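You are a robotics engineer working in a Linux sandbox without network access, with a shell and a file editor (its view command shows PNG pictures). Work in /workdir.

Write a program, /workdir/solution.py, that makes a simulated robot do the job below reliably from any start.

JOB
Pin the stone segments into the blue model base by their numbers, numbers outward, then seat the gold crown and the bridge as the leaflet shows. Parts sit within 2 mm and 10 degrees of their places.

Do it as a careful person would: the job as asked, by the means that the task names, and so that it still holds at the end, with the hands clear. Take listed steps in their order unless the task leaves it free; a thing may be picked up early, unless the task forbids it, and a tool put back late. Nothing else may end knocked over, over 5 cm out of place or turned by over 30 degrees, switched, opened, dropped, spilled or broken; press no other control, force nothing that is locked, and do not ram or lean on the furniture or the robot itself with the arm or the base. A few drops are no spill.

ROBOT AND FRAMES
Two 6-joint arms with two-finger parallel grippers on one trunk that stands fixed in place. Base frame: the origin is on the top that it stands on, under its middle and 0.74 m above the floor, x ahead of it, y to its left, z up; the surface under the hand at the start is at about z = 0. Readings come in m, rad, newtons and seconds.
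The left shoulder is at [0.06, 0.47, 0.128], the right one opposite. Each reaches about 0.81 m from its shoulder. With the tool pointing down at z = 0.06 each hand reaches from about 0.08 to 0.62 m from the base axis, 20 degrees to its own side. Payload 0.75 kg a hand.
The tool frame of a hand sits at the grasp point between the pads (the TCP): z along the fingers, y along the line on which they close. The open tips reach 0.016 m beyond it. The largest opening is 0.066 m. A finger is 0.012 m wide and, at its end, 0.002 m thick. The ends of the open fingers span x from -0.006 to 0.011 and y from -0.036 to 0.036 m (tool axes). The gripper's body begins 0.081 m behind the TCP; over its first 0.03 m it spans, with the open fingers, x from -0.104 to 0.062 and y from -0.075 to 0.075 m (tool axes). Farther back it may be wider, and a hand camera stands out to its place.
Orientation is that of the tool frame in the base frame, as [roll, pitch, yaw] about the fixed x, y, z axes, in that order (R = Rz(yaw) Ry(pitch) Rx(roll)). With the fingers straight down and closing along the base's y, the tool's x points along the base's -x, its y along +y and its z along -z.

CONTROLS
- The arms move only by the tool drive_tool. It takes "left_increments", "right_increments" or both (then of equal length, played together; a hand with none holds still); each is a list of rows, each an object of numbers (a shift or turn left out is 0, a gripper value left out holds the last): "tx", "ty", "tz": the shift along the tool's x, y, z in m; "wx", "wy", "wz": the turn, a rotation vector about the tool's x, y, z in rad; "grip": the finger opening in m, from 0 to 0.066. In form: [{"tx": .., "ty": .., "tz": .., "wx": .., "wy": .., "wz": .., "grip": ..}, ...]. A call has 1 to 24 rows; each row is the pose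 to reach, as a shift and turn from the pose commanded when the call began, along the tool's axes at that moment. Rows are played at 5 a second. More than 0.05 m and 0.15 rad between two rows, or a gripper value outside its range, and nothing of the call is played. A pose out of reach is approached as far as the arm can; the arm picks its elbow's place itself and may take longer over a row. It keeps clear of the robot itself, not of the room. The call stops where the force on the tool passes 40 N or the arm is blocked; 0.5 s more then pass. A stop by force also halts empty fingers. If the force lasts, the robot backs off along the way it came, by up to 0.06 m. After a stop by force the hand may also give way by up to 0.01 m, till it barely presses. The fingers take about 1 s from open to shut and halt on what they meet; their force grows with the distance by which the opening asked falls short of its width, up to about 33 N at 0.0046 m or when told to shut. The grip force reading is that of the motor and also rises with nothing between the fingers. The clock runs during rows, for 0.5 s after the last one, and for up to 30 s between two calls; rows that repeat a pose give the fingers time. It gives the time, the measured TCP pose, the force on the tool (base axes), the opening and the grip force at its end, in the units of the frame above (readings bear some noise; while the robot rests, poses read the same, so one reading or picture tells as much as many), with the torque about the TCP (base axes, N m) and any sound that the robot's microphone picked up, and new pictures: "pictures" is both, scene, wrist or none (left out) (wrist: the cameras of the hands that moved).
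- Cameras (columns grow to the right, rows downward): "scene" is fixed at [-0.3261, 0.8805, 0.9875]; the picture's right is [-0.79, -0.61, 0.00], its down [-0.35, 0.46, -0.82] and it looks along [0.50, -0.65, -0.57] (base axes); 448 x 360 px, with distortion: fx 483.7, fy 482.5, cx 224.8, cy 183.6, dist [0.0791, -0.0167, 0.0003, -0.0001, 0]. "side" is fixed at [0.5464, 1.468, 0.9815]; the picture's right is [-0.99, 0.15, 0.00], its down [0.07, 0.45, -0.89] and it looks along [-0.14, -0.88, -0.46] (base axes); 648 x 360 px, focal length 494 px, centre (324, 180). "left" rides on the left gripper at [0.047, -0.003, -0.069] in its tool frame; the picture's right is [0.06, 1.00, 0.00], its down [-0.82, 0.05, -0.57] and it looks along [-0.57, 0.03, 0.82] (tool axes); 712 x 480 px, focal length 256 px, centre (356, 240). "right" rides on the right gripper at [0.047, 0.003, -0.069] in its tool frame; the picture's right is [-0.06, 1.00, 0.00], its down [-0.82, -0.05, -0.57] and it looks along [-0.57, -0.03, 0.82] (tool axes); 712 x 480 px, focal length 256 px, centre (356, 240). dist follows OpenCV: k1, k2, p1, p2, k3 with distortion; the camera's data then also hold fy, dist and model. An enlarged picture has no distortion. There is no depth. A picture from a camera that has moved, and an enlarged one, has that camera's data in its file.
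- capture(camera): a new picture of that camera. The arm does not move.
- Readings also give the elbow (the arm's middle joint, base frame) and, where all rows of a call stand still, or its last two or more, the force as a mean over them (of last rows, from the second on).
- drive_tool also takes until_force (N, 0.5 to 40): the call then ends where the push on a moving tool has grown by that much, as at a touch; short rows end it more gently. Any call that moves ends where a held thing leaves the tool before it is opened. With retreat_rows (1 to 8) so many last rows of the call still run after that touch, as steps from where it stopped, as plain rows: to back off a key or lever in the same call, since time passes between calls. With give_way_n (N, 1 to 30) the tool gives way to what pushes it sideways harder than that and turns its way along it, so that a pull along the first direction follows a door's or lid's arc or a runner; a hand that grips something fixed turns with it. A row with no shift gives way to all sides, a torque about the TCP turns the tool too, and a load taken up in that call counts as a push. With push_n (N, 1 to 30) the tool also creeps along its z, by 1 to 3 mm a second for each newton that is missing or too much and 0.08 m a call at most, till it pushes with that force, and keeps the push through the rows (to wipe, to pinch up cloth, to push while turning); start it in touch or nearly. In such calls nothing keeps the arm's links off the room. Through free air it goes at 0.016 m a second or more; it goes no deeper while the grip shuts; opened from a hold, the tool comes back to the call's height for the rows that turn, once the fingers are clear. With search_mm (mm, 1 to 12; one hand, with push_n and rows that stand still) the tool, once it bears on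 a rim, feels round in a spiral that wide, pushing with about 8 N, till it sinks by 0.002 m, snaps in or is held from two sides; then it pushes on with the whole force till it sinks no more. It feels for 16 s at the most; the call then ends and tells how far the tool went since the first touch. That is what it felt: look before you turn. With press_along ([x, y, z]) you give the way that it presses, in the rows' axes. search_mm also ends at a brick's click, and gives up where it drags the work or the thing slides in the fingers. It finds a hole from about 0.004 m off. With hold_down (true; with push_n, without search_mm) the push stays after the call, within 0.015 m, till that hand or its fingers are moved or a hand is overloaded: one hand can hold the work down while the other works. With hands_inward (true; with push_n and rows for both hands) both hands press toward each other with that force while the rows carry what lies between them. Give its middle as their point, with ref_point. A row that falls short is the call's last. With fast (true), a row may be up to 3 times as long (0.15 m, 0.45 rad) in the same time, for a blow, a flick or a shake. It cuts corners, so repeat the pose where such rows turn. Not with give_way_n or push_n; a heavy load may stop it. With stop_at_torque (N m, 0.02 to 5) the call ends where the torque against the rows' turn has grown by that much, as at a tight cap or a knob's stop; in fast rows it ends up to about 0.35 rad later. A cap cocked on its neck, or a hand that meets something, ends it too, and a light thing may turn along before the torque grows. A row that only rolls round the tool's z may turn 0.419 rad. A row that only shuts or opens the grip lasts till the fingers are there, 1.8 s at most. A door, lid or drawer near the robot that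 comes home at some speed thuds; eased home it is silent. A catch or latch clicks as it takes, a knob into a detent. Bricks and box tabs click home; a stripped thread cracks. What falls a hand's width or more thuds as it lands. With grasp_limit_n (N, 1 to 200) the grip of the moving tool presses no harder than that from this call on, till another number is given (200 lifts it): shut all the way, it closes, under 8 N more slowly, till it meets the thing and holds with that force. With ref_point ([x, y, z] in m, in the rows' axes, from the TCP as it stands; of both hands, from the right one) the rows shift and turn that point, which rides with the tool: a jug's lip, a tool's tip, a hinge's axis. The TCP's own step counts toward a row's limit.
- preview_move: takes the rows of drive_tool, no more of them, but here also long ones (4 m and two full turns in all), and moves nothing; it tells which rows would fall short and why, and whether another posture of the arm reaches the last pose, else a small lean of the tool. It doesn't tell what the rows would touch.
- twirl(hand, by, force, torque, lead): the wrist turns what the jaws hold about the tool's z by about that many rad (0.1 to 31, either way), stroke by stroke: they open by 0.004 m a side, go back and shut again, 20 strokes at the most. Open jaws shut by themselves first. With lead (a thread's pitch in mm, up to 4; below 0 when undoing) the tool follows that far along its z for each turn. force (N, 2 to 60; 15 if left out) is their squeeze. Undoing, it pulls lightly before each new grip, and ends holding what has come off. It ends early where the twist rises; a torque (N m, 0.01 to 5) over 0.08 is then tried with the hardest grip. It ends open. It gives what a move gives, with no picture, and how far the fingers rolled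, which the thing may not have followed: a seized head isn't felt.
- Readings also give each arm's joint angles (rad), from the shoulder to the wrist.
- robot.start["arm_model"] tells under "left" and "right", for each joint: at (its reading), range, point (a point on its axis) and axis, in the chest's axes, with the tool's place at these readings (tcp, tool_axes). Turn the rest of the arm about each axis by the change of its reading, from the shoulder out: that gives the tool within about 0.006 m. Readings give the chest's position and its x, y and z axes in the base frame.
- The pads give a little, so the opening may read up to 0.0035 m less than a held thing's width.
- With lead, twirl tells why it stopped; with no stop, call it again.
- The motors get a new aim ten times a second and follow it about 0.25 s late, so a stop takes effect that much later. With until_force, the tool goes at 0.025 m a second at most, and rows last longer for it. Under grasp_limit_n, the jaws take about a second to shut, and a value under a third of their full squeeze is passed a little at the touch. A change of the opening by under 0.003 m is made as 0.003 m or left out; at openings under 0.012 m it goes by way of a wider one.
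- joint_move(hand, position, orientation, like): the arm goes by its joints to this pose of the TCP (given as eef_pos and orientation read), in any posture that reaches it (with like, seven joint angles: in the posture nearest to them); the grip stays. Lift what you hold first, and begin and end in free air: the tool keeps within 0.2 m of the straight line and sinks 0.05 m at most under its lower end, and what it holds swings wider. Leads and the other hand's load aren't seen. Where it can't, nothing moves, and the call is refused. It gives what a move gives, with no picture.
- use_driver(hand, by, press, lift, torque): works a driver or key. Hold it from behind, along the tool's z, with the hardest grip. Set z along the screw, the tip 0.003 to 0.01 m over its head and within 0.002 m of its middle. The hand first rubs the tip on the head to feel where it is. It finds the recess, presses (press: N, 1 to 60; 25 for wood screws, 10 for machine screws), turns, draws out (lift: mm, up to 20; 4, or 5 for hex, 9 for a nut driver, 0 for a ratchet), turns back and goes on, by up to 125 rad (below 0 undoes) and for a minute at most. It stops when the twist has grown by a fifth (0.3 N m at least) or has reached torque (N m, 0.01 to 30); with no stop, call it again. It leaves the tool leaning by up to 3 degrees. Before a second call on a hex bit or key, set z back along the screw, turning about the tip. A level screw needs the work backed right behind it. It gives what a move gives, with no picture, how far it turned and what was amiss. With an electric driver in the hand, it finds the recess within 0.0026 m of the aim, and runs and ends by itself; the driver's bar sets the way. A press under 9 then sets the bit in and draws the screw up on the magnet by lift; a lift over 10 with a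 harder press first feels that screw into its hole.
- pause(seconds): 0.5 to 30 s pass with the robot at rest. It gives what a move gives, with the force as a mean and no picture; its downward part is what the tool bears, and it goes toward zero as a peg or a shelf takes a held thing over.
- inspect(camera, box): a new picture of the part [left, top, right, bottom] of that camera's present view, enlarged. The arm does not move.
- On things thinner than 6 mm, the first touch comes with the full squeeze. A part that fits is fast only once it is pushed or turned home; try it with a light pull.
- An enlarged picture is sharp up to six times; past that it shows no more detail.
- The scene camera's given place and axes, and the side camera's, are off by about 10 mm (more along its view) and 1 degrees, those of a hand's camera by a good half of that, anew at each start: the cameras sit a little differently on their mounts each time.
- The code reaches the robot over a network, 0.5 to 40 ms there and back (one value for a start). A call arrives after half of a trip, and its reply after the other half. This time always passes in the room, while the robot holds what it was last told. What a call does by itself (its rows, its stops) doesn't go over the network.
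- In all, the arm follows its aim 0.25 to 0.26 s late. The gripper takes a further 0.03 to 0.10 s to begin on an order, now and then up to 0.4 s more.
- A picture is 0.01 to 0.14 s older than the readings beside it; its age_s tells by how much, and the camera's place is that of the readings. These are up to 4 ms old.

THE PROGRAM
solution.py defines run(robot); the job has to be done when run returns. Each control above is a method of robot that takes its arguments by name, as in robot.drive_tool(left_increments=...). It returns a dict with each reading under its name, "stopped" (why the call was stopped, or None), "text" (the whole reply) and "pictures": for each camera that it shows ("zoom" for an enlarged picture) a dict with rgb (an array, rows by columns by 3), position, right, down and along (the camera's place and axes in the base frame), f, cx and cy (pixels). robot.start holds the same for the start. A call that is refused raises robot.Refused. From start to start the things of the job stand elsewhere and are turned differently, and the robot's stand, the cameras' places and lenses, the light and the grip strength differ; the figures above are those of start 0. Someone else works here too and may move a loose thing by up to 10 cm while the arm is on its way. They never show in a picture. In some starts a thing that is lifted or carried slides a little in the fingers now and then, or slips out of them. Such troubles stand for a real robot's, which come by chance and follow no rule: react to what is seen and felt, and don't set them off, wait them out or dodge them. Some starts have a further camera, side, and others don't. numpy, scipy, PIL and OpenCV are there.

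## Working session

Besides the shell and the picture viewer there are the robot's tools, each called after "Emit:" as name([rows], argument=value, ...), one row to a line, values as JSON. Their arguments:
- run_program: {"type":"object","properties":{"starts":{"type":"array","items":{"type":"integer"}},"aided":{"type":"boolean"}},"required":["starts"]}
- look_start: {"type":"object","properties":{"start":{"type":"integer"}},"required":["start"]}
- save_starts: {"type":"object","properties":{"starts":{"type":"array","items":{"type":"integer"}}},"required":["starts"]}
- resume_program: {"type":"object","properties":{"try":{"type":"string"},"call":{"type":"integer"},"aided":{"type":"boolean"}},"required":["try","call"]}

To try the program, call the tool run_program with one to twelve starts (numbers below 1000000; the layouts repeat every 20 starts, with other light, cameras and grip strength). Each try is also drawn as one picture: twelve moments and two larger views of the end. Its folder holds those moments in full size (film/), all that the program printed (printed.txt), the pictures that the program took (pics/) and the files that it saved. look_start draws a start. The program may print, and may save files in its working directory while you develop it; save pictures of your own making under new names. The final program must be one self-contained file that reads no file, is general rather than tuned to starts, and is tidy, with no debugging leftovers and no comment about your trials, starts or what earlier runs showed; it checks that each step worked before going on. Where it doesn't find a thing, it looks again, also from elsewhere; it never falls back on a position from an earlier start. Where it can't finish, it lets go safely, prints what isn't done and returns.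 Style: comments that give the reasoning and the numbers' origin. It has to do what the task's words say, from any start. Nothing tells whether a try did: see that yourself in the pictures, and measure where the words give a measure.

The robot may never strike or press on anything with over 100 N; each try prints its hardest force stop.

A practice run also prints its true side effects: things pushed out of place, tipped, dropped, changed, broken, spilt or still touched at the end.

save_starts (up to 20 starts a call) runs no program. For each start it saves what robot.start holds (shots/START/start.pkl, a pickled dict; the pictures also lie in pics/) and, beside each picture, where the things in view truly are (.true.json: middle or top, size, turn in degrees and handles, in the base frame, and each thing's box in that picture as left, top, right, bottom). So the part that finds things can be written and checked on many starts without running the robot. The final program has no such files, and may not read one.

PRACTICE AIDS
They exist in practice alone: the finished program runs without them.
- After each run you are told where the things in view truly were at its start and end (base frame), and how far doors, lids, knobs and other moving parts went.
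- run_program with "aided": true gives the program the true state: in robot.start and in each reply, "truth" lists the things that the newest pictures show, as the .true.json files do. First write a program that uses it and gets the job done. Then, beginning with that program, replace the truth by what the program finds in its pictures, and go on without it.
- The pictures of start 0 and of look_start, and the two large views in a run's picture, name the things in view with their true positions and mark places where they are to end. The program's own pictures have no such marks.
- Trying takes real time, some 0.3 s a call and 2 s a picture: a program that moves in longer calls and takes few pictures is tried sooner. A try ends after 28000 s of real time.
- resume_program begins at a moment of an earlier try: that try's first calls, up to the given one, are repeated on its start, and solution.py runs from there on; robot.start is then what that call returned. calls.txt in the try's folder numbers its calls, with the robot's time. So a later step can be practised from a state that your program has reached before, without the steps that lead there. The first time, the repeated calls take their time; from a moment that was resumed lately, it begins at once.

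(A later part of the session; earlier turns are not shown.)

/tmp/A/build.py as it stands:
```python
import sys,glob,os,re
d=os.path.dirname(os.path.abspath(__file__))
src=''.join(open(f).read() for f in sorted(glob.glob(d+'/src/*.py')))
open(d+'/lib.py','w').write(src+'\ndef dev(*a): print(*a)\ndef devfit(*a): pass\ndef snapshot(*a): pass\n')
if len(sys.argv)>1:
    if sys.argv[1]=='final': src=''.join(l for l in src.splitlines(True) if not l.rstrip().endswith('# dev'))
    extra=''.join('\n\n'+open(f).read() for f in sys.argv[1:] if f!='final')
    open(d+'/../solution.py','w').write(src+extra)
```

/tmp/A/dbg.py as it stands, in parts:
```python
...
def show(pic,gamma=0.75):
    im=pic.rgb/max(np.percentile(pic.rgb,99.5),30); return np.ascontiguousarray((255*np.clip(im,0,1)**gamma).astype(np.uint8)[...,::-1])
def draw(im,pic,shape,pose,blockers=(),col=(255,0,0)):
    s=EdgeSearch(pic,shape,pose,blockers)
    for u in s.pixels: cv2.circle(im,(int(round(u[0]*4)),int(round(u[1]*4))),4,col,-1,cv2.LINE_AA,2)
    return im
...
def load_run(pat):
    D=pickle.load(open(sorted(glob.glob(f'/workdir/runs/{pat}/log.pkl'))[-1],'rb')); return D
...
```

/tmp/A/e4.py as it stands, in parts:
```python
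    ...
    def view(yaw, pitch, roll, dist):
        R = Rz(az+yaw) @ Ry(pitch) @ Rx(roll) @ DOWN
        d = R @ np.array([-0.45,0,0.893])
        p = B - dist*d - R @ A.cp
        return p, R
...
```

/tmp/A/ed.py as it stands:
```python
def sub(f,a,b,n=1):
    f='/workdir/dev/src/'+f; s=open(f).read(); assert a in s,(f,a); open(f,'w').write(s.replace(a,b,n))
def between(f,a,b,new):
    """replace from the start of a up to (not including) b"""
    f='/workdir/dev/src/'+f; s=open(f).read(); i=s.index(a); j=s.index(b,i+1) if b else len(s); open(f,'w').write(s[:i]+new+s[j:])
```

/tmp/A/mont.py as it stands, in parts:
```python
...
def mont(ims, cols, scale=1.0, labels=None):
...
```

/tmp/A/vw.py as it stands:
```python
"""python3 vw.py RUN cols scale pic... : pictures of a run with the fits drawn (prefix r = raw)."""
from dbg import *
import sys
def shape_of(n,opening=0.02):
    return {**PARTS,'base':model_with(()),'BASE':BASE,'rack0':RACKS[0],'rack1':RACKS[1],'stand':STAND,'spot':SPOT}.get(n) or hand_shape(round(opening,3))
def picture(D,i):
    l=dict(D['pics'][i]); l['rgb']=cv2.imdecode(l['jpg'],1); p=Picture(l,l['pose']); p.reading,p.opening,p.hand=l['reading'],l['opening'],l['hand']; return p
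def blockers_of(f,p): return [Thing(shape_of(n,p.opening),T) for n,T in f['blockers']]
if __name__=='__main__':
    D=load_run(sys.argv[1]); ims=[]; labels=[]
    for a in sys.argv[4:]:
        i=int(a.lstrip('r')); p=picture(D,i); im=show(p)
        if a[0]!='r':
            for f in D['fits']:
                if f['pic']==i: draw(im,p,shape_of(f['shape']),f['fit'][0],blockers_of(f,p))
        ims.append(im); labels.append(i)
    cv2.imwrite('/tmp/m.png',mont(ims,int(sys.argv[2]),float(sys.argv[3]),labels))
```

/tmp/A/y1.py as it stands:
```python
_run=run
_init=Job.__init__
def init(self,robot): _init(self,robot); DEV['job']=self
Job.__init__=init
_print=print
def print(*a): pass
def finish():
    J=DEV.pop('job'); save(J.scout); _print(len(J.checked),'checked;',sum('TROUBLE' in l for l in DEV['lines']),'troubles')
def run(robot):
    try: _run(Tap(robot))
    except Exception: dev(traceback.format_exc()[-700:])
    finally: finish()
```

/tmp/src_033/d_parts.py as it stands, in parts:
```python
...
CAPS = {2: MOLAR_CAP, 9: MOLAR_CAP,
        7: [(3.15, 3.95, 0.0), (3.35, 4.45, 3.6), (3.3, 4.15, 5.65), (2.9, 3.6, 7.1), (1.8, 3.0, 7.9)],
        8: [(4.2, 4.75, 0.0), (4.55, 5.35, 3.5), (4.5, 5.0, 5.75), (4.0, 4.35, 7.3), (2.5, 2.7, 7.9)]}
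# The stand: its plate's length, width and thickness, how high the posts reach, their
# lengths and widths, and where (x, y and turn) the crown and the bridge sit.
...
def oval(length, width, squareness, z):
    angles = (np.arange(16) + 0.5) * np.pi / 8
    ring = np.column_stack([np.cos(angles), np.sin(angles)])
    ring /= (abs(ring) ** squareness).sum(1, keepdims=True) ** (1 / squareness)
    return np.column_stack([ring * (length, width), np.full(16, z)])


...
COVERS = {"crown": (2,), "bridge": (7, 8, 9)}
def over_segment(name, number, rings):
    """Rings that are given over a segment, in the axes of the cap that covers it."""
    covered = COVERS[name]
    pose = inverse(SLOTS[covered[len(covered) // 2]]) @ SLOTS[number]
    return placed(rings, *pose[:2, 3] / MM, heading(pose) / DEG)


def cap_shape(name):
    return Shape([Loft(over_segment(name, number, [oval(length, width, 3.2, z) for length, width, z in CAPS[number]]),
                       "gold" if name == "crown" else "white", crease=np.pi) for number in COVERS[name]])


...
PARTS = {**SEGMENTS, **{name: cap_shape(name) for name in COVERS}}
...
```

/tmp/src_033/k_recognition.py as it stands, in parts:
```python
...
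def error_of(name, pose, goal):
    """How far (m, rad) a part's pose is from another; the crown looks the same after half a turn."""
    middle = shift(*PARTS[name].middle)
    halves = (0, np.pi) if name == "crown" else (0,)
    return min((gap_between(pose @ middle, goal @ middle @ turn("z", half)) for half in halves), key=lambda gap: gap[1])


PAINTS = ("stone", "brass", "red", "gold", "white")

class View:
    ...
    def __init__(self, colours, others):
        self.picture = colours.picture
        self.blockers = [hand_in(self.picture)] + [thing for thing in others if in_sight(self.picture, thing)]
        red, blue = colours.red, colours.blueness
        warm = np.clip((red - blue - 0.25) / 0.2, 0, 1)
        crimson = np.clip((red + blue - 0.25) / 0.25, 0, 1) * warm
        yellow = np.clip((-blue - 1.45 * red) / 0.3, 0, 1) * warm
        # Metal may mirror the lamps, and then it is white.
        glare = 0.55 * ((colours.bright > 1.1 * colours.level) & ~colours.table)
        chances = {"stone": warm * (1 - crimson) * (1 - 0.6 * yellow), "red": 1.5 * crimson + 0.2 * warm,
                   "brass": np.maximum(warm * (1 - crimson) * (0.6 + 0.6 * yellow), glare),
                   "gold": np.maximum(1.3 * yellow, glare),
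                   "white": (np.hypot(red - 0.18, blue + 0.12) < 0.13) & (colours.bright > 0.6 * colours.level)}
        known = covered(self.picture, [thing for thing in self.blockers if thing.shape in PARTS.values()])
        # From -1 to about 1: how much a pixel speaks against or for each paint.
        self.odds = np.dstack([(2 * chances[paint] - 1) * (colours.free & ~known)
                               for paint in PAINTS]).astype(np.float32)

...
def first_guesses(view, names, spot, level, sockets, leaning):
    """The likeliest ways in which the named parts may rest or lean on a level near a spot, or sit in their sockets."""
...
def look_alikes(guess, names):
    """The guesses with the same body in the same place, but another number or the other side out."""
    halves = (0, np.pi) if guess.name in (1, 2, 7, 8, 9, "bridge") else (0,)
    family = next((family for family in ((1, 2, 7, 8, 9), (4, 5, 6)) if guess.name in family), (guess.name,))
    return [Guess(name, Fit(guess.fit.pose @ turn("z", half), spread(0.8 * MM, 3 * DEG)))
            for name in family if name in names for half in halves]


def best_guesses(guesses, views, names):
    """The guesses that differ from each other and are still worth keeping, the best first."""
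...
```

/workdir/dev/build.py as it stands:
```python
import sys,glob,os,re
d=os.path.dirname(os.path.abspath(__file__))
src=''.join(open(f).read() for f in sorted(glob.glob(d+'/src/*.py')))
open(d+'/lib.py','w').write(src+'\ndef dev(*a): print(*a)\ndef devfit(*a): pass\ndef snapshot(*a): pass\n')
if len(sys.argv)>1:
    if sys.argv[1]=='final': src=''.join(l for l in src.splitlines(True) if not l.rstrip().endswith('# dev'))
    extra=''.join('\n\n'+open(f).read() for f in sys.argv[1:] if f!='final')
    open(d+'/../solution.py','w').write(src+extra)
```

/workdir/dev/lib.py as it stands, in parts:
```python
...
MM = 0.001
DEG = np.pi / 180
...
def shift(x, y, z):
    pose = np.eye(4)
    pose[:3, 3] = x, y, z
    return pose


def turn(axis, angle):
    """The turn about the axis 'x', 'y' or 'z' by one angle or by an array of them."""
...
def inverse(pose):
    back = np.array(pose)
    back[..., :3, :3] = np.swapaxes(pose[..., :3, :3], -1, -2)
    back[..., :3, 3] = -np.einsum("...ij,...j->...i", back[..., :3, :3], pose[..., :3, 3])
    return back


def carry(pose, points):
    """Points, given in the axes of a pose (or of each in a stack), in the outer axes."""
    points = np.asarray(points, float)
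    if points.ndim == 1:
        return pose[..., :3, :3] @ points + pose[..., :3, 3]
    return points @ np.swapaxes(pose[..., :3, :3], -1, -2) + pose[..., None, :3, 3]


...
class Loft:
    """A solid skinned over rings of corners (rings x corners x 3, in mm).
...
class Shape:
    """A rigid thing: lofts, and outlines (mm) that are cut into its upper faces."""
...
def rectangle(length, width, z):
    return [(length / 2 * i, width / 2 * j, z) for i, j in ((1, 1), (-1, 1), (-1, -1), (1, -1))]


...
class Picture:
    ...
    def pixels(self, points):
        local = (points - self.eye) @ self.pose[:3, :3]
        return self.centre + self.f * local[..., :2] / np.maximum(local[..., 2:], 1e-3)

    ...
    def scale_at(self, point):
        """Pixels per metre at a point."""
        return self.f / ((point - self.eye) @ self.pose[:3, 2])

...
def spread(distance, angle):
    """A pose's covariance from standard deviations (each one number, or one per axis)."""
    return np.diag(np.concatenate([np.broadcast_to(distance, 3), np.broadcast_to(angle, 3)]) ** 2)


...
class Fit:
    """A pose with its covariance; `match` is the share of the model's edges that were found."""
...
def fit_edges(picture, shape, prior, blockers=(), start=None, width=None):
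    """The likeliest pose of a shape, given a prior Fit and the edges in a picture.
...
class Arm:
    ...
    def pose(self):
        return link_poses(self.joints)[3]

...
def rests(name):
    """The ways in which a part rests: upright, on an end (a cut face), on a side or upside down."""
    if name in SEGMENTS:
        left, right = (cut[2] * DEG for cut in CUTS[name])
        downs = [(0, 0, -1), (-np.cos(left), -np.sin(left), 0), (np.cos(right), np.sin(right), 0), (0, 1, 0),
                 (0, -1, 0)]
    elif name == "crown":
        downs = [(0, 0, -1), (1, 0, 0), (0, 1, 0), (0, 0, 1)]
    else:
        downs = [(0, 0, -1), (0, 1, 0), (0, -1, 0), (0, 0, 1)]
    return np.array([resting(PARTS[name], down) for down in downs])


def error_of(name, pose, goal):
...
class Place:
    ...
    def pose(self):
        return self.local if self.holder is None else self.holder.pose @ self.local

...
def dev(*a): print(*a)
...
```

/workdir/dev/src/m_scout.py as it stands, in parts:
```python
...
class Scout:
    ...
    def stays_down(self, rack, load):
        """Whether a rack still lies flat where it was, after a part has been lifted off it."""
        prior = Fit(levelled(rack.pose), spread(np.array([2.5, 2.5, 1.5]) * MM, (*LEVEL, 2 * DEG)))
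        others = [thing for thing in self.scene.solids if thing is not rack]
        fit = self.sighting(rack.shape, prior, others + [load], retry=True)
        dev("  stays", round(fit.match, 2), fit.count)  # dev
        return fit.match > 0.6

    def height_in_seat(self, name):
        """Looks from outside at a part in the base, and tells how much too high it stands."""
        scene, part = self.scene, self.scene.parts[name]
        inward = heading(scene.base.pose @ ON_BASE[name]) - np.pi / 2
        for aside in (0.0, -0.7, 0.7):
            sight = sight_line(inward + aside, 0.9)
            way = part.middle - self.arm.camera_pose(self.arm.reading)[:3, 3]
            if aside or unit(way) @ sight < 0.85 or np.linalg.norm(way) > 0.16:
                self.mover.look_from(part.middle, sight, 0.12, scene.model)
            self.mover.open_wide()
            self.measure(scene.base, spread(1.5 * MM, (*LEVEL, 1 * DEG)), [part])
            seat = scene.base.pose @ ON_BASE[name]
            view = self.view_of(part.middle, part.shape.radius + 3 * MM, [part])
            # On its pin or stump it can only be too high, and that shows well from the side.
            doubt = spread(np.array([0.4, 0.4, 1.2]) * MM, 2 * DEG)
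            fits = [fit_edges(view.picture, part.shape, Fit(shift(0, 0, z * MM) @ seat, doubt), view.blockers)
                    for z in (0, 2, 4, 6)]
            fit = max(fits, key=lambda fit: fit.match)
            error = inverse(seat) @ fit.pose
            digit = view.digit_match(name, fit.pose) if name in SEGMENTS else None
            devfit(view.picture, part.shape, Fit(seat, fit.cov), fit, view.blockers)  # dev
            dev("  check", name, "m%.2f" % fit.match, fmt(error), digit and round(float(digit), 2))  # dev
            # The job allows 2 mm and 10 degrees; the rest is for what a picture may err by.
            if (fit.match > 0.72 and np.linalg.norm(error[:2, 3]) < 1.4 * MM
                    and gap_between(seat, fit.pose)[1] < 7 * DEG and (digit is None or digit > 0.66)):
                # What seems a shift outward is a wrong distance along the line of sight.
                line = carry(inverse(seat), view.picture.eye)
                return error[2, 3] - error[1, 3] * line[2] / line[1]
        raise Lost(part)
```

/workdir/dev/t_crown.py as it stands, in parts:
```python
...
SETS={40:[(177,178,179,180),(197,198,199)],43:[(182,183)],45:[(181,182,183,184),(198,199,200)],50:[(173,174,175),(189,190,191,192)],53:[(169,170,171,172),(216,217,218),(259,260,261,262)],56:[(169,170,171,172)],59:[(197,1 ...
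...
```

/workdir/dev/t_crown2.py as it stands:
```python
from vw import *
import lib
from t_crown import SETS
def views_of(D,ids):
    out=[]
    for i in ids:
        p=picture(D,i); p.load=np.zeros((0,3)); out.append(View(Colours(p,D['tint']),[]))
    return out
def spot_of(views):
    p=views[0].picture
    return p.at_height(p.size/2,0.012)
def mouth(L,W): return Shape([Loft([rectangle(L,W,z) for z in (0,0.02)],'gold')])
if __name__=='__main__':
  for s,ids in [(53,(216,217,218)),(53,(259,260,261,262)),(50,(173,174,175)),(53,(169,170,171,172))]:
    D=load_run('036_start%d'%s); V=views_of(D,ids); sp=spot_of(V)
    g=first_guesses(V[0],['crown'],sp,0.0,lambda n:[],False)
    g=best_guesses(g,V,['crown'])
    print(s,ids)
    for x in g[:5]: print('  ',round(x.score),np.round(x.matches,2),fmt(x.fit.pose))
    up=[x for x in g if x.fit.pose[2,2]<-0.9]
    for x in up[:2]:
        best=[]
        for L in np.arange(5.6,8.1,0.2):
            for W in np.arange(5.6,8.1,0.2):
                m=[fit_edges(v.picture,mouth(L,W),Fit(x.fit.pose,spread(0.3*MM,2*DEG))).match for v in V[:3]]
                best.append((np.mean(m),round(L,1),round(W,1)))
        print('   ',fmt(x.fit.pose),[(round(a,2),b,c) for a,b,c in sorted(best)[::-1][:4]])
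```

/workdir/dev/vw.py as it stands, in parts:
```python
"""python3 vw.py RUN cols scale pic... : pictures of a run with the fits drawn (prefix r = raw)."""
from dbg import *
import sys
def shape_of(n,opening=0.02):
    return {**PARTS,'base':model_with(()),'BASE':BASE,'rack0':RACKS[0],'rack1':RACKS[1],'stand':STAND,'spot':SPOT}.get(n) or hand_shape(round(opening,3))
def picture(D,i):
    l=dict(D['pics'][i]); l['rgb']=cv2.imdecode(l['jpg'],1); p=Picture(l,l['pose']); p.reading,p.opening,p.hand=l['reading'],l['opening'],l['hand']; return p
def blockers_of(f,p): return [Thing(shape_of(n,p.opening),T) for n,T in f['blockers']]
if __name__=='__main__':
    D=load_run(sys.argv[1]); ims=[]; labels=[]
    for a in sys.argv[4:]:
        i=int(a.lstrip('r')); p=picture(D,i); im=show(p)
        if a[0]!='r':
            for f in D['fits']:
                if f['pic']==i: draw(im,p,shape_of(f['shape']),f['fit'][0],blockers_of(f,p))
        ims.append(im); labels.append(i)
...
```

View /tmp/m.png

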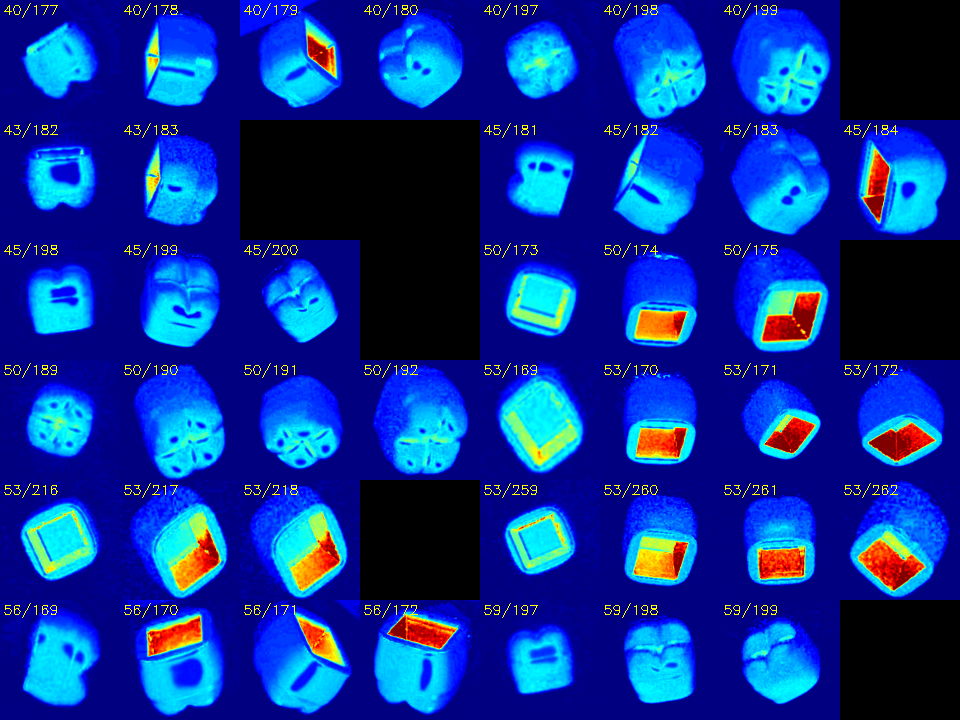

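```bash
cd /workdir/dev; cp -r src /tmp/src_036; python3 - <<'E'
from ed import sub
sub('d_parts.py','''# The stand: its plate's length''','''# The length and width of the crown's hollow, at its mouth.
HOLLOW = (6.6, 7.5)
# The stand: its plate's length''')
sub('d_parts.py','''    return Shape([Loft(over_segment(name, number, [oval(length, width, 3.2, z) for length, width, z in CAPS[number]]),
                       "gold" if name == "crown" else "white", crease=np.pi) for number in COVERS[name]])
''','''    teeth = [Loft(over_segment(name, number, [oval(length, width, 3.2, z) for length, width, z in CAPS[number]]),
                  "gold" if name == "crown" else "white", crease=np.pi) for number in COVERS[name]]
    # The crown's outline is much the same whichever way up it lies, so its hollow has to tell.
    return Shape(teeth + [Loft([rectangle(*HOLLOW, z) for z in (0, 0.04)], "hollow")] * (name == "crown"))
''')
sub('k_recognition.py','PAINTS = ("stone", "brass", "red", "gold", "white")','PAINTS = ("stone", "brass", "red", "gold", "hollow", "white")')
sub('k_recognition.py','''        chances = {"stone"''','''        # Gold that mirrors gold is tinted deeper: red is 0.55 to 1 in the crown's hollow, and under 0.4 outside.
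        gold, deep = np.maximum(1.3 * yellow, glare), np.clip((red - 0.42) / 0.15, 0, 1)
        chances = {"stone"''')
sub('k_recognition.py','''"gold": np.maximum(1.3 * yellow, glare),''','''"gold": gold * (1 - deep), "hollow": 0.5 * gold + deep * warm,''')
sub('k_recognition.py','''    halves = (0, np.pi) if guess.name in (1, 2, 7, 8, 9, "bridge") else (0,)
    family''','''    turns = {**dict.fromkeys((1, 2, 7, 8, 9, "bridge"), (0, np.pi)), "crown": (0, np.pi / 2)}.get(guess.name, (0,))
    family''')
sub('k_recognition.py','''turn("z", half), spread(0.8 * MM, 3 * DEG)))
            for name in family if name in names for half in halves]''','''turn("z", angle), spread(0.8 * MM, 3 * DEG)))
            for name in family if name in names for angle in turns]''')
sub('k_recognition.py','but another number or the other side out','but another number or another side out')
E
python3 build.py xdev.py y1.py
cat > t_crown4.py <<'E'
from t_crown2 import *
ims=[];labels=[]
for s,sets in SETS.items():
  D=load_run('036_start%d'%s)
  for ids in sets:
    V=views_of(D,ids); sp=spot_of(V); g=[]; out=[]
    for k in range(1,len(V)+1):
        for leaning in (False,True):
            if not g or np.mean(g[0].matches)<0.8: g+=first_guesses(V[0],['crown'],sp,0.0,lambda n:[],leaning)
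            g=best_guesses(g,V[:k],['crown'])
        out.append('%d'%(g[0].score-(g[1].score if len(g)>1 else -999)))
    b=g[0]; up=b.fit.pose[2,:3]
    print(s,ids[0],'up',up.round(2),np.round(b.matches,2),'leads',out,[(round(x.score-b.score),round(np.degrees(error_of('crown',x.fit.pose,b.fit.pose)[1]))) for x in g[1:4]])
    for k in range(4):
        if k<len(V):
            p=V[k].picture; im=draw(show(p),p,PARTS['crown'],fit_edges(p,PARTS['crown'],Fit(b.fit.pose,spread(0.4*MM,0.4*DEG))).pose); x0,y0=p.pixels(carry(b.fit.pose,PARTS['crown'].middle)); h=0.008*p.scale_at(b.fit.pose[:3,3])
            ims.append(cv2.warpAffine(im,np.array([[80/h,0,80-x0*80/h],[0,80/h,80-y0*80/h]]),(160,160))); labels.append('%d/%d'%(s,ids[k]))
        else: ims.append(np.zeros((160,160,3),np.uint8)); labels.append('')
cv2.imwrite('/tmp/m.png',mont(ims,8,1.0,labels))
E
time python3 t_crown4.py
```

```text
40 177 up [ 0.01 -1.   -0.01] [0.92 0.92 0.88 0.89] leads ['3', '37', '34', '18'] [(-18, 88)]
40 197 up [-0.02  0.01  1.  ] [0.88 0.94 0.95] leads ['38', '65', '1458'] []
43 182 up [-1.    0.03  0.05] [0.89 0.92] leads ['11', '3'] [(-3, 90), (-70, 178), (-88, 173)]
45 181 up [-1.    0.02  0.04] [0.95 0.95 0.94 0.88] leads ['9', '10', '30', '47'] [(-48, 89)]
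45 198 up [-0.01 -1.    0.02] [0.97 0.99 0.97] leads ['13', '66', '1443'] []
50 173 up [-0.05  0.99  0.12] [0.94 0.84 0.89] leads ['1', '28', '6'] [(-7, 88), (-86, 88), (-100, 116)]
50 189 up [0.   0.02 1.  ] [0.99 0.91 0.96 0.94] leads ['44', '89', '106', '1610'] []
53 169 up [ 0.03 -0.06 -1.  ] [0.97 0.95 0.84 0.98] leads ['26', '75', '111', '1507'] []
53 216 up [-0.    0.09  1.  ] [0.81 0.86 0.86] leads ['4', '13', '19'] [(-20, 88), (-22, 120), (-36, 91)]
53 259 up [ 0.01 -0.06  1.  ] [0.93 0.85 0.89 0.95] leads ['17', '14', '51', '74'] [(-75, 89), (-113, 116), (-116, 116)]
56 169 up [-1.   -0.05 -0.05] [0.93 0.9  0.92 0.89] leads ['3', '18', '18', '18'] [(-18, 85)]
59 197 up [-0.   -1.    0.02] [1.   0.99 0.96] leads ['17', '48', '59'] [(-60, 88), (-98, 88)]
real	0m21.688s
user	0m21.404s
sys	0m0.446s
```

View /tmp/m.png

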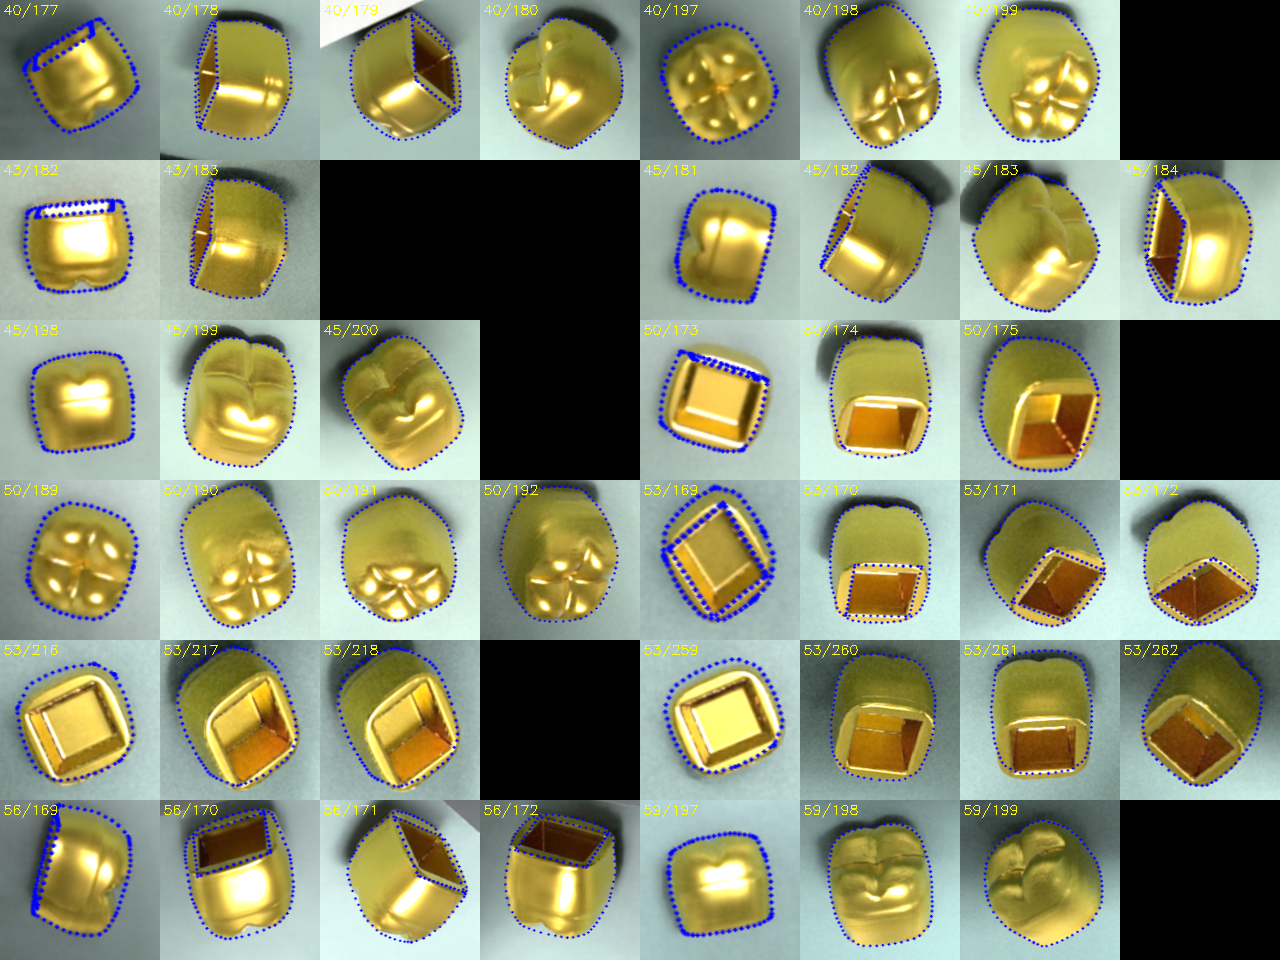

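```bash
cd /workdir/dev; python3 - <<'E'
from ed import sub
sub('k_recognition.py','"hollow": 0.5 * gold + deep * warm,','"hollow": 0.8 * gold + 0.7 * deep * warm,')
E
python3 build.py xdev.py y1.py; python3 t_crown4.py
```

```text
40 177 up [ 0.01 -1.   -0.01] [0.92 0.92 0.88 0.89] leads ['7', '38', '35', '19'] [(-20, 89)]
40 197 up [-0.02  0.01  1.  ] [0.88 0.94 0.95] leads ['38', '65', '1458'] []
43 182 up [ 0.05 -1.   -0.03] [0.92 0.95] leads ['4', '8'] [(-8, 86), (-81, 175), (-99, 174)]
45 181 up [-1.    0.02  0.04] [0.95 0.95 0.94 0.88] leads ['9', '8', '28', '45'] [(-46, 89)]
45 198 up [-0.01 -1.    0.02] [0.97 0.99 0.97] leads ['13', '66', '1443'] []
50 173 up [ 0.04  0.03 -1.  ] [0.95 0.99 0.93] leads ['4', '63', '91'] [(-92, 90)]
50 189 up [0.   0.02 1.  ] [0.99 0.91 0.96 0.94] leads ['44', '89', '106', '1610'] []
53 169 up [ 0.03 -0.06 -1.  ] [0.97 0.95 0.84 0.98] leads ['11', '84', '97', '1549'] []
53 216 up [-0.05 -0.04 -1.  ] [0.98 0.95 0.97] leads ['49', '105', '1447'] []
53 259 up [ 0.03 -0.07 -1.  ] [0.94 0.96 0.95 0.99] leads ['10', '79', '1380', '1548'] []
56 169 up [-1.   -0.05 -0.05] [0.93 0.9  0.92 0.89] leads ['2', '18', '18', '18'] [(-18, 85)]
59 197 up [-0.   -1.    0.02] [1.   0.99 0.96] leads ['17', '48', '59'] [(-60, 88), (-98, 88)]
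```

```bash
cd /workdir/dev; cat > t_crown5.py <<'E'
from vw import *
import re,os
for run in sorted(glob.glob('/workdir/runs/0[23][0-9]_start*/log.pkl')):
    name=run.split('/')[-2]
    if int(name[:3])<29: continue
    txt=open(os.path.dirname(run)+'/dev.txt').read()
    ids=[int(m) for m in re.findall(r' p(\d+)\s+check crown',txt)]
    if not ids: continue
    D=load_run(name); out=[]
    for i in ids:
        f=[f for f in D['fits'] if f['pic']==i and f['shape']=='crown']
        if not f: continue
        f=f[-1]; p=picture(D,i); seat=f['prior'][0]; bl=blockers_of(f,p)
        doubt=spread(np.array([0.4,0.4,1.2])*MM,2*DEG)
        m=[max(fit_edges(p,PARTS['crown'],Fit(shift(0,0,z*MM)@seat@turn('z',a),doubt),bl).match for z in (0,2)) for a in (0,np.pi/2)]
        out.append('%.2f/%.2f'%tuple(m))
    print(name,*out)
E
time python3 t_crown5.py
```

```text
029_start20 1.00/0.87 0.99/0.90
029_start21 0.97/0.86 0.96/0.90
029_start22 0.98/0.92 0.96/0.86
029_start23 0.98/0.86 0.96/0.84
029_start24 0.98/0.86 0.97/0.90
029_start25 0.98/0.95 0.97/0.88
029_start26 0.99/0.90 0.97/0.87
029_start27 0.97/0.90 0.95/0.84
029_start28 0.97/0.86 0.95/0.85
029_start30 0.97/0.99 0.97/0.86
029_start32 0.98/0.88 0.98/0.85
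029_start34 0.98/0.88 0.97/0.89
030_start29 0.98/0.82 0.95/0.82
030_start31 0.96/0.92 0.97/0.88
030_start33 0.96/0.90 0.98/0.83
030_start35 0.97/0.83 0.95/0.82
030_start36 0.96/0.92 0.94/0.88
030_start37 0.98/0.87 0.98/0.87
030_start38 0.99/0.87 1.00/0.90
030_start39 0.97/0.89 0.99/0.90
032_start100 0.95/0.81 0.99/0.90
032_start108 0.96/0.89 0.92/0.91
032_start109 0.96/0.87 0.97/0.81
032_start111 0.97/0.92 0.96/0.88
032_start112 0.97/0.88 0.98/0.91
034_start127 0.96/0.86 0.97/0.85
034_start130 0.99/0.90 0.98/0.86
034_start132 0.98/0.81 0.97/0.89
034_start138 0.99/0.87 0.99/0.84
036_start40 0.99/0.86 0.99/0.89
036_start43 0.85/0.96 0.87/0.95
036_start45 0.98/0.81 0.98/0.92
036_start50 0.96/0.83 0.93/0.85
036_start53 0.74/0.82 0.71/0.70 0.61/0.61 0.73/0.75
036_start56 0.95/0.86 0.99/0.91
036_start59 0.98/0.84 0.93/0.93
real	0m10.083s
user	0m9.164s
sys	0m0.796s
```

```bash
cd /workdir/dev; python3 - <<'E'
from ed import sub
sub('m_scout.py','''            error = inverse(seat) @ fit.pose
''','''            if name == "crown":
                # It is only 0.8 mm wider than long and also goes on crosswise, which then matches by about 0.1 better.
                crosswise = fit_edges(view.picture, part.shape, Fit(seat @ turn("z", np.pi / 2), doubt), view.blockers)
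                if crosswise.match > fit.match + 0.05:
                    break
            error = inverse(seat) @ fit.pose
''')
sub('m_scout.py','''        return fit.match > 0.6
''','''        # Over 0.9 of a flat rack's edges are found, and under 0.4 of one that hangs on the pin.
        return fit.match > 0.6
''')
E
python3 build.py final && python3 lint.py; python3 build.py xdev.py y1.py; cat y5.py; cat src/g_arm.py
```

```text
unused run 2679
unused porcelain 766
undefined ['reason']
long []
trail []
3blank []
maxlen 120 0
_put=Handler.put
def put(self,place):
    if self.held in COVERS and self.held not in DEV.setdefault('dropped',[]):
        DEV['dropped'].append(self.held); A=self.arm; rnd=np.random.default_rng(int(A.reading[0]*1e5)%1000)
        for _ in range(30):
            pose=turn('z',rnd.uniform(-1,1.5))@turn('y',rnd.uniform(-.7,.7))@turn('x',rnd.uniform(-.5,.5))@FINGERS_DOWN
            pose[:3,3]=(*self.scene.free[rnd.integers(len(self.scene.free))],rnd.uniform(.04,.075))
            if self.mover.room(joints_for(pose))>10*MM:
                with suppress(NoWay):
                    self.mover.travel(pose); break
        A.set_grip(0.03); A.set_grip(0); dev('DROPPED',self.held,fmt(A.pose))
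        raise Trouble('test drop')
    _put(self,place)
Handler.put=put


# ---------------------------------------------------------------------------
# The arm: calibrated readings, and moves that allow for the joints' friction
# ---------------------------------------------------------------------------

class Trouble(Exception):
    """A step has not worked; the caller looks again and plans anew."""


class NoWay(Trouble):
    """A move can't be made as planned; all is still where it was, so a new plan will do."""


class Short(Trouble):
    """The robot has ended a move early to keep clear of itself."""


class Cramped(Trouble):
    """No grip on a part has room."""


class Lost(Trouble):
    """A thing is not where it was last seen."""

    def __init__(self, thing):
        super().__init__("something is no longer in its place")
        self.thing = thing


def read_tool(reply, hand="right"):
    pose = shift(*reply[hand + "_eef_pos"])
    pose[:3, :3] = Rotation.from_euler("xyz", reply[hand + "_orientation"]).as_matrix()
    return pose


def as_rows(poses, grip):
    """Rows for drive_tool from poses in the axes of the pose commanded so far."""
    steps = step_between(np.eye(4), poses)
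    for last, spin in zip(steps[:, 3:], steps[1:, 3:]):
        # Past half a turn the rotation vector has to go on growing, or the row would lead back the other way.
        longer = spin - 2 * np.pi * unit(spin)
        if spin.any() and np.linalg.norm(longer - last) < np.linalg.norm(spin - last):
            spin[:] = longer
    return [dict(zip(("tx", "ty", "tz", "wx", "wy", "wz"), step.tolist()), grip=float(grip)) for step in steps]


def read_camera(data):
    pose = shift(*data["position"])
    pose[:3, :3] = Rotation.from_matrix(np.column_stack([data["right"], data["down"], data["along"]])).as_matrix()
    return pose


def straight(start, end, spacing=4 * MM):
    """Poses on the straight way from start to end, both included."""
    step = step_between(start, end)
    count = int(max(np.linalg.norm(step[:3]) / spacing, np.linalg.norm(step[3:]) / 0.05)) + 2
    return np.array([nudged(start, share * step) for share in np.linspace(0, 1, count)])


def evenly(aims, pace):
    """Joint angles on the way through the given ones, with the hand at most `pace` (m) and 0.13 rad apart."""
    fine = np.vstack([aims[0],
                      *(np.linspace(a, b, 2 + int(abs(b - a).max() / 0.01))[1:] for a, b in zip(aims, aims[1:]))])
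    poses = link_poses(fine)[3]
    distance, angle = gap_between(poses[:-1], poses[1:])
    progress = np.r_[0, np.cumsum(np.maximum(distance / pace, angle / 0.13) + 1e-9)]
    marks = np.linspace(0, progress[-1], int(progress[-1]) + 2)[1:]
    return np.column_stack([np.interp(marks, progress, column) for column in fine.T])


def park_left_arm(robot):
    """Takes the idle left hand, level as it is, out of the right arm's half of the table."""
    here = read_tool(robot.start, "left")
    if here[1, 3] < 0.35:
        goal = shift(0.3 - here[0, 3], 0.4 - here[1, 3], 0.02) @ here
        robot.drive_tool(left_increments=as_rows(inverse(here) @ straight(here, goal, 0.035)[1:], WIDE_OPEN))


class Arm:
    # A joint moves only when its aim leads it by so much (rad): backward in the first row,
    # forward in the second. These were read in small steps to and fro, and are adapted on the way.
    LEADS = np.array([[-3.0, -18.0, -6.5, -2.5, -6.0, -3.5], [3.0, 11.0, 6.5, 2.5, 5.0, 3.5]]) * 1e-3
    # The shoulder's leads change with the arm's reach beyond 0.3 m, in rad per metre.
    LEADS_BY_REACH = np.array([[0, -0.07, 0, 0, 0, 0], [0, -0.02, 0, 0, 0, 0]])
    # Every step of a joint scatters by about this much, so smaller ones are not worth making.
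    LEAST_STEP = np.array([0.8, 1.0, 1.0, 1.2, 1.2, 2.0]) * 1e-3

    def __init__(self, robot):
        self.robot = robot
        self.offsets = np.zeros(6)
        self.note(robot.start)
        self.lens = robot.start["pictures"]["right"]
        self.given_camera = self.camera = inverse(read_tool(robot.start)) @ read_camera(self.lens)
        self.grip = WIDE_OPEN
        self.load = np.zeros((0, 3))    # the corners of what the hand holds, in its axes
        self.learnt = np.zeros((2, 6))
        self.guess_aim()

    def guess_aim(self):
        """Rows count from the pose commanded last, which is not known at the start or after a stop."""
        self.aim, self.aim_is_known = self.reading + self.leads(self.reading).mean(0), False

    def fix_aim(self):
        """Commands a guessed aim outright, which moves the hand by some millimetres at most."""
        tool = link_poses(self.aim)[3]
        if not self.aim_is_known:
            with suppress(self.robot.Refused):
                angles = Rotation.from_matrix(tool[:3, :3]).as_euler("xyz")
                self.note(self.robot.joint_move(hand="right", position=tool[:3, 3].tolist(),
                                                orientation=angles.tolist(), like=self.reply["right_joint angles"]))
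                self.aim_is_known = not self.reply["stopped"]
                dev("AIM", ((self.aim - self.reading) * 1e3).round(), self.reply["stopped"])  # dev

    def leads(self, joints):
        _, _, wrist, tool = link_poses(joints)
        reach = np.linalg.norm((0.7 * wrist + 0.3 * tool)[..., :2, 3] - SHOULDER[:2], axis=-1)
        return self.LEADS + self.learnt + self.LEADS_BY_REACH * (reach - 0.3)[..., None, None]

    def note(self, reply):
        self.reply = reply
        self.reading = joints_for(read_tool(reply))
        self.opening = reply["right_gripper_width"]

    @property
    def joints(self):
        return self.reading + self.offsets

    @property
    def pose(self):
        return link_poses(self.joints)[3]

    def camera_pose(self, reading):
        return link_poses(reading + self.offsets)[3] @ self.camera

    def rows_to(self, aims):
        return as_rows(inverse(link_poses(self.aim)[3]) @ link_poses(aims)[3], self.grip)

    def send(self, aims, **options):
        """Plays joint aims as rows, 24 in a call."""
        for first in range(0, len(aims), 24):
            self.note(self.robot.drive_tool(right_increments=self.rows_to(aims[first:first + 24]), **options))
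            self.aim, stopped = aims[first:first + 24][-1], self.reply["stopped"]
            # A row that falls short ends the call without a stop.
            if stopped or "out of reach" in self.reply["text"] or not (abs(self.aim - self.reading) < 0.2).all():
                dev("STOP", np.round(self.aim, 2), np.round(self.reading, 2), [l for l in self.reply["text"].split("\n") if not l.startswith(("left_", "right_", "chest", "time"))])  # dev
                self.guess_aim()
                raise Trouble(stopped) if stopped else Short("a row fell short")

    def preview(self, path):
        """What the robot says to a way through true joint angles; it has its own idea of its body."""
        aims = path[np.linspace(0, len(path) - 1, min(len(path), 24)).round().astype(int)] - self.offsets
        text = self.robot.preview_move(right_increments=self.rows_to(aims + self.leads(aims).mean(1)))["text"]
        if "fall short" in text: dev("PREVIEW", text[:200], np.round(aims[[0, len(aims) // 2, -1]], 2).tolist())  # dev
        return text

    def follow(self, legs, pace=0.04, learn=True):
        """Moves through true joint angles, with aims that lead the joints as friction needs."""
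        rows, goal = [self.aim], self.reading
        for leg in legs:
            goals = np.vstack([goal, leg - self.offsets])
            steps, goal = np.diff(goals, axis=0), goals[-1]
            # The first aim only takes up the slack, so that all joints then start together.
            driven = (abs(steps) > 1e-4) & (np.ptp(goals, axis=0) > self.LEAST_STEP)
            ways = (np.sign(steps) * driven)[[0, *range(len(steps))]]
            leads = self.leads(goals)
            aims = goals + leads.mean(1) + ways * (leads[:, 1] - leads.mean(1))
            # The arm is 0.25 s late, so it gets two rows to arrive, or it would cut the corner.
            rows += [*evenly(np.vstack([rows[-1], aims]), pace), aims[-1], aims[-1]]
        # The last row eases off, lest the joints creep on.
        self.send(np.array(rows[1:] + [goal + leads[-1].mean(0)]))
        if learn and self.aim_is_known and not self.is_pressing():
            change = (0.4 * (goal - self.reading) * abs(ways[-1])).clip(-0.006, 0.006)
            # A part of it holds for the other way too: the middle between the leads drifts.
            self.learnt += change * np.where(ways[-1] == np.array([[-1], [1]]), 1.0, 0.7)

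    def slide(self, goal, pace=0.012, learn=True):
        """Moves the hand straight to a pose nearby."""
        path = joints_for(straight(self.pose, goal, 0.015)[1:])
        if not np.isfinite(path).all() or abs(path - self.joints).max() > 0.9:
            raise NoWay("the pose is out of reach")
        self.follow([path], pace, learn)

    def settle(self, goal, frame, tolerance, tries=8):
        """Corrects the pose until a frame that rides on the hand is within a tolerance on each of its axes."""
        for _ in range(tries):
            if (abs((inverse(goal @ frame) @ self.pose @ frame)[:3, 3]) < tolerance).all():
                break
            self.slide(goal)
            if self.is_pressing():
                break

    def is_pressing(self):
        """Whether the hand bears on something; the joints' friction alone reads up to 12 N at rest."""
        return self.reply["right_ft_force"][2] > 12

    def has_lost_load(self):
        """Whether the fingers, told to shut, have met (the thinnest part is 7 mm thick)."""
        return self.grip == 0 and self.opening < 3.5 * MM

    def set_grip(self, opening, **options):
        self.grip = min(opening, WIDE_OPEN)
        self.send(np.array([self.aim, self.aim]), **options)

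    def look(self, points=None):
        """A new picture, enlarged (six times at most) to what holds the given points."""
        if points is None:
            data = self.robot.capture(camera="right")["pictures"]["right"]
        else:
            whole = Picture(self.lens, self.camera_pose(self.reading))
            pixels = whole.pixels(np.asarray(points))
            half = np.clip((np.ptp(pixels, axis=0) / whole.size).max() / 2, 1 / 12, 1 / 2) * whole.size
            middle = np.clip((pixels.min(0) + pixels.max(0)) / 2, half, whole.size - half)
            frame = np.r_[middle - half, middle + half].round().astype(int).tolist()
            data = self.robot.inspect(camera="right", box=frame)["pictures"]["zoom"]
        picture = Picture(data, self.camera_pose(self.reading))
        picture.reading, picture.opening, picture.hand, picture.load = self.reading, self.opening, self.pose, self.load
        return picture
```

```bash
cd /workdir/dev; cat snap.py y3.py y1.py; grep -n "SNAP trouble" ../runs/036_start43/dev.txt | head -3; sed -n '/import io, base64/,/_follow=Arm.follow/p' xdev.py
```

```text
"""python3 snap.py RUN CALL -> snapdata.py"""
import pickle,sys,base64,glob
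D=pickle.load(open(glob.glob(f'/workdir/runs/{sys.argv[1]}/log.pkl')[0],'rb'))
if len(sys.argv)<3: print({k:v[0] for k,v in D['snaps'].items()})
else: open('snapdata.py','w').write('SNAP=%r\nSNAP_CALL=%s\nDEV["limit"]=SNAP_CALL+%s\n'%(base64.b64encode(D['snaps'][int(sys.argv[2])][1]).decode(),sys.argv[2],(sys.argv+['9999'])[3]))
def run(robot):
    robot=Tap(robot); J=restore(SNAP,robot); DEV['calls']=SNAP_CALL; DEV['job']=J
    try:
        if 'HOOK' in globals(): HOOK(J)
        J.work(); J.withdraw()
    except Exception: dev(traceback.format_exc()[-700:])
    finally: finish()
_run=run
_init=Job.__init__
def init(self,robot): _init(self,robot); DEV['job']=self
Job.__init__=init
_print=print
def print(*a): pass
def finish():
    J=DEV.pop('job'); save(J.scout); _print(len(J.checked),'checked;',sum('TROUBLE' in l for l in DEV['lines']),'troubles')
def run(robot):
    try: _run(Tap(robot))
    except Exception: dev(traceback.format_exc()[-700:])
    finally: finish()
326: 714  936s p175 SNAP trouble
372: 824 1077s p199 SNAP trouble
429: 936 1227s p224 SNAP trouble
import io, base64, zlib
def known_objects():
    K={('s',k):v for k,v in [*PARTS.items(),('base',model_with(())),('BASE',BASE),('rack0',RACKS[0]),('rack1',RACKS[1]),('stand',STAND),('spot',SPOT)]}
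    K.update({('c',c.__name__):c for c in (Scout,Handler,Mover,Arm,Scene,Part,Thing,Fit,Shape,Loft,Place,Picture)}); 
    if 'Job' in globals(): K['c','Job']=Job
    return K
def snapshot(obj,tag):
    ids={id(v):k for k,v in known_objects().items()}
    class P(pickle.Pickler):
        def persistent_id(s,o):
            if isinstance(o,Tap): return ('robot',0)
            if isinstance(o,ConvexHull): return ('none',0)
            if isinstance(o,np.ndarray) and o.dtype==np.uint8 and o.size>100000: return ('img',o.shape)
            return ids.get(id(o))
    b=io.BytesIO(); P(b).dump(obj); DEV.setdefault('snaps',{})[DEV['calls']]=(tag,zlib.compress(b.getvalue())); dev('SNAP',tag)
def restore(text,robot):
    K=known_objects()
    class U(pickle.Unpickler):
        def persistent_load(s,k): return robot if k[0]=='robot' else None if k[0]=='none' else np.zeros(k[1],np.uint8) if k[0]=='img' else K[k]
    return U(io.BytesIO(zlib.decompress(base64.b64decode(text)))).load()
_follow=Arm.follow
```

```bash
cd /workdir/dev; python3 snap.py 036_start53 631 500 && python3 build.py xdev.py y1.py snapdata.py y3.py; grep -n "^ *63[0-2]" ../runs/036_start53/calls.txt | cut -c1-150
```

```text
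630:630 881.0 s drive_tool
631:631 883.0 s drive_tool
632:632 883.0 s preview_move
```

Emit:
resume_program(try="036_start53", call=631, aided=true)

```text
start 53: the program ran to its end; ended at 1093 s after 164 calls; force stops 0; side effects: none; picture: runs/037_start53/film.png
truly, at the start (base frame, m): blue model base middle [0.265, -0.248, 0.015], turned 96.0 degrees; molar segment middle [0.14, -0.339, 0.004], turned 31.0 degrees; crown die middle [0.249, -0.578, 0.005], turned -167.0 degrees; three-tooth segment middle [0.179, -0.02, 0.018], turned -83.0 degrees; left incisor segment middle [0.151, -0.168, 0.018], turned -88.0 degrees; right incisor segment middle [0.342, -0.391, 0.018], turned -171.0 degrees; canine segment middle [0.366, -0.436, 0.018], turned -62.0 degrees; premolar die middle [0.378, 0.016, 0.003], turned 124.0 degrees; gap segment middle [0.277, -0.543, 0.005], turned 78.0 degrees; bridge die middle [0.104, -0.062, 0.005], turned -76.0 degrees; gold crown middle [0.358, -0.066, 0.026], turned -113.0 degrees; porcelain bridge middle [0.339, -0.112, 0.026], turned -113.0 degrees; incisal pin middle [0.44, 0.462, 0.049], turned -90.0 degrees; green upper model middle [0.343, 0.455, 0.014], turned -90.0 degrees; post rack middle [0.439, 0.51, 0.012], turned -90.0 degrees; white mounting plate middle [0.349, 0.55, 0.015], turned -90.0 degrees
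truly, at the end (base frame, m): blue model base middle [0.265, -0.248, 0.015], turned 96.0 degrees; molar segment middle [0.252, -0.276, 0.036], turned 9.0 degrees; crown die middle [0.262, -0.274, 0.035], turned 16.0 degrees; three-tooth segment middle [0.277, -0.267, 0.037], turned 35.0 degrees; left incisor segment middle [0.287, -0.254, 0.037], turned 75.0 degrees; right incisor segment middle [0.286, -0.239, 0.037], turned 116.0 degrees; canine segment middle [0.277, -0.229, 0.037], turned 153.0 degrees; premolar die middle [0.266, -0.225, 0.035], turned 166.0 degrees; gap segment middle [0.257, -0.223, 0.032], turned 176.0 degrees; bridge die middle [0.247, -0.223, 0.035], turned -178.0 degrees; gold crown middle [0.262, -0.274, 0.05], turned 16.0 degrees; porcelain bridge middle [0.256, -0.223, 0.05], turned 175.0 degrees; incisal pin middle [0.44, 0.462, 0.049], turned -90.0 degrees; green upper model middle [0.343, 0.455, 0.014], turned -90.0 degrees; post rack middle [0.439, 0.51, 0.012], turned -90.0 degrees; white mounting plate middle [0.349, 0.55, 0.015], turned -90.0 degrees
11 checked; 0 troubles
```

```bash
cd /workdir/dev; python3 build.py xdev.py y1.py; rm -rf /tmp/src_038; cp -r src /tmp/src_038
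```

```text
(no output)
```

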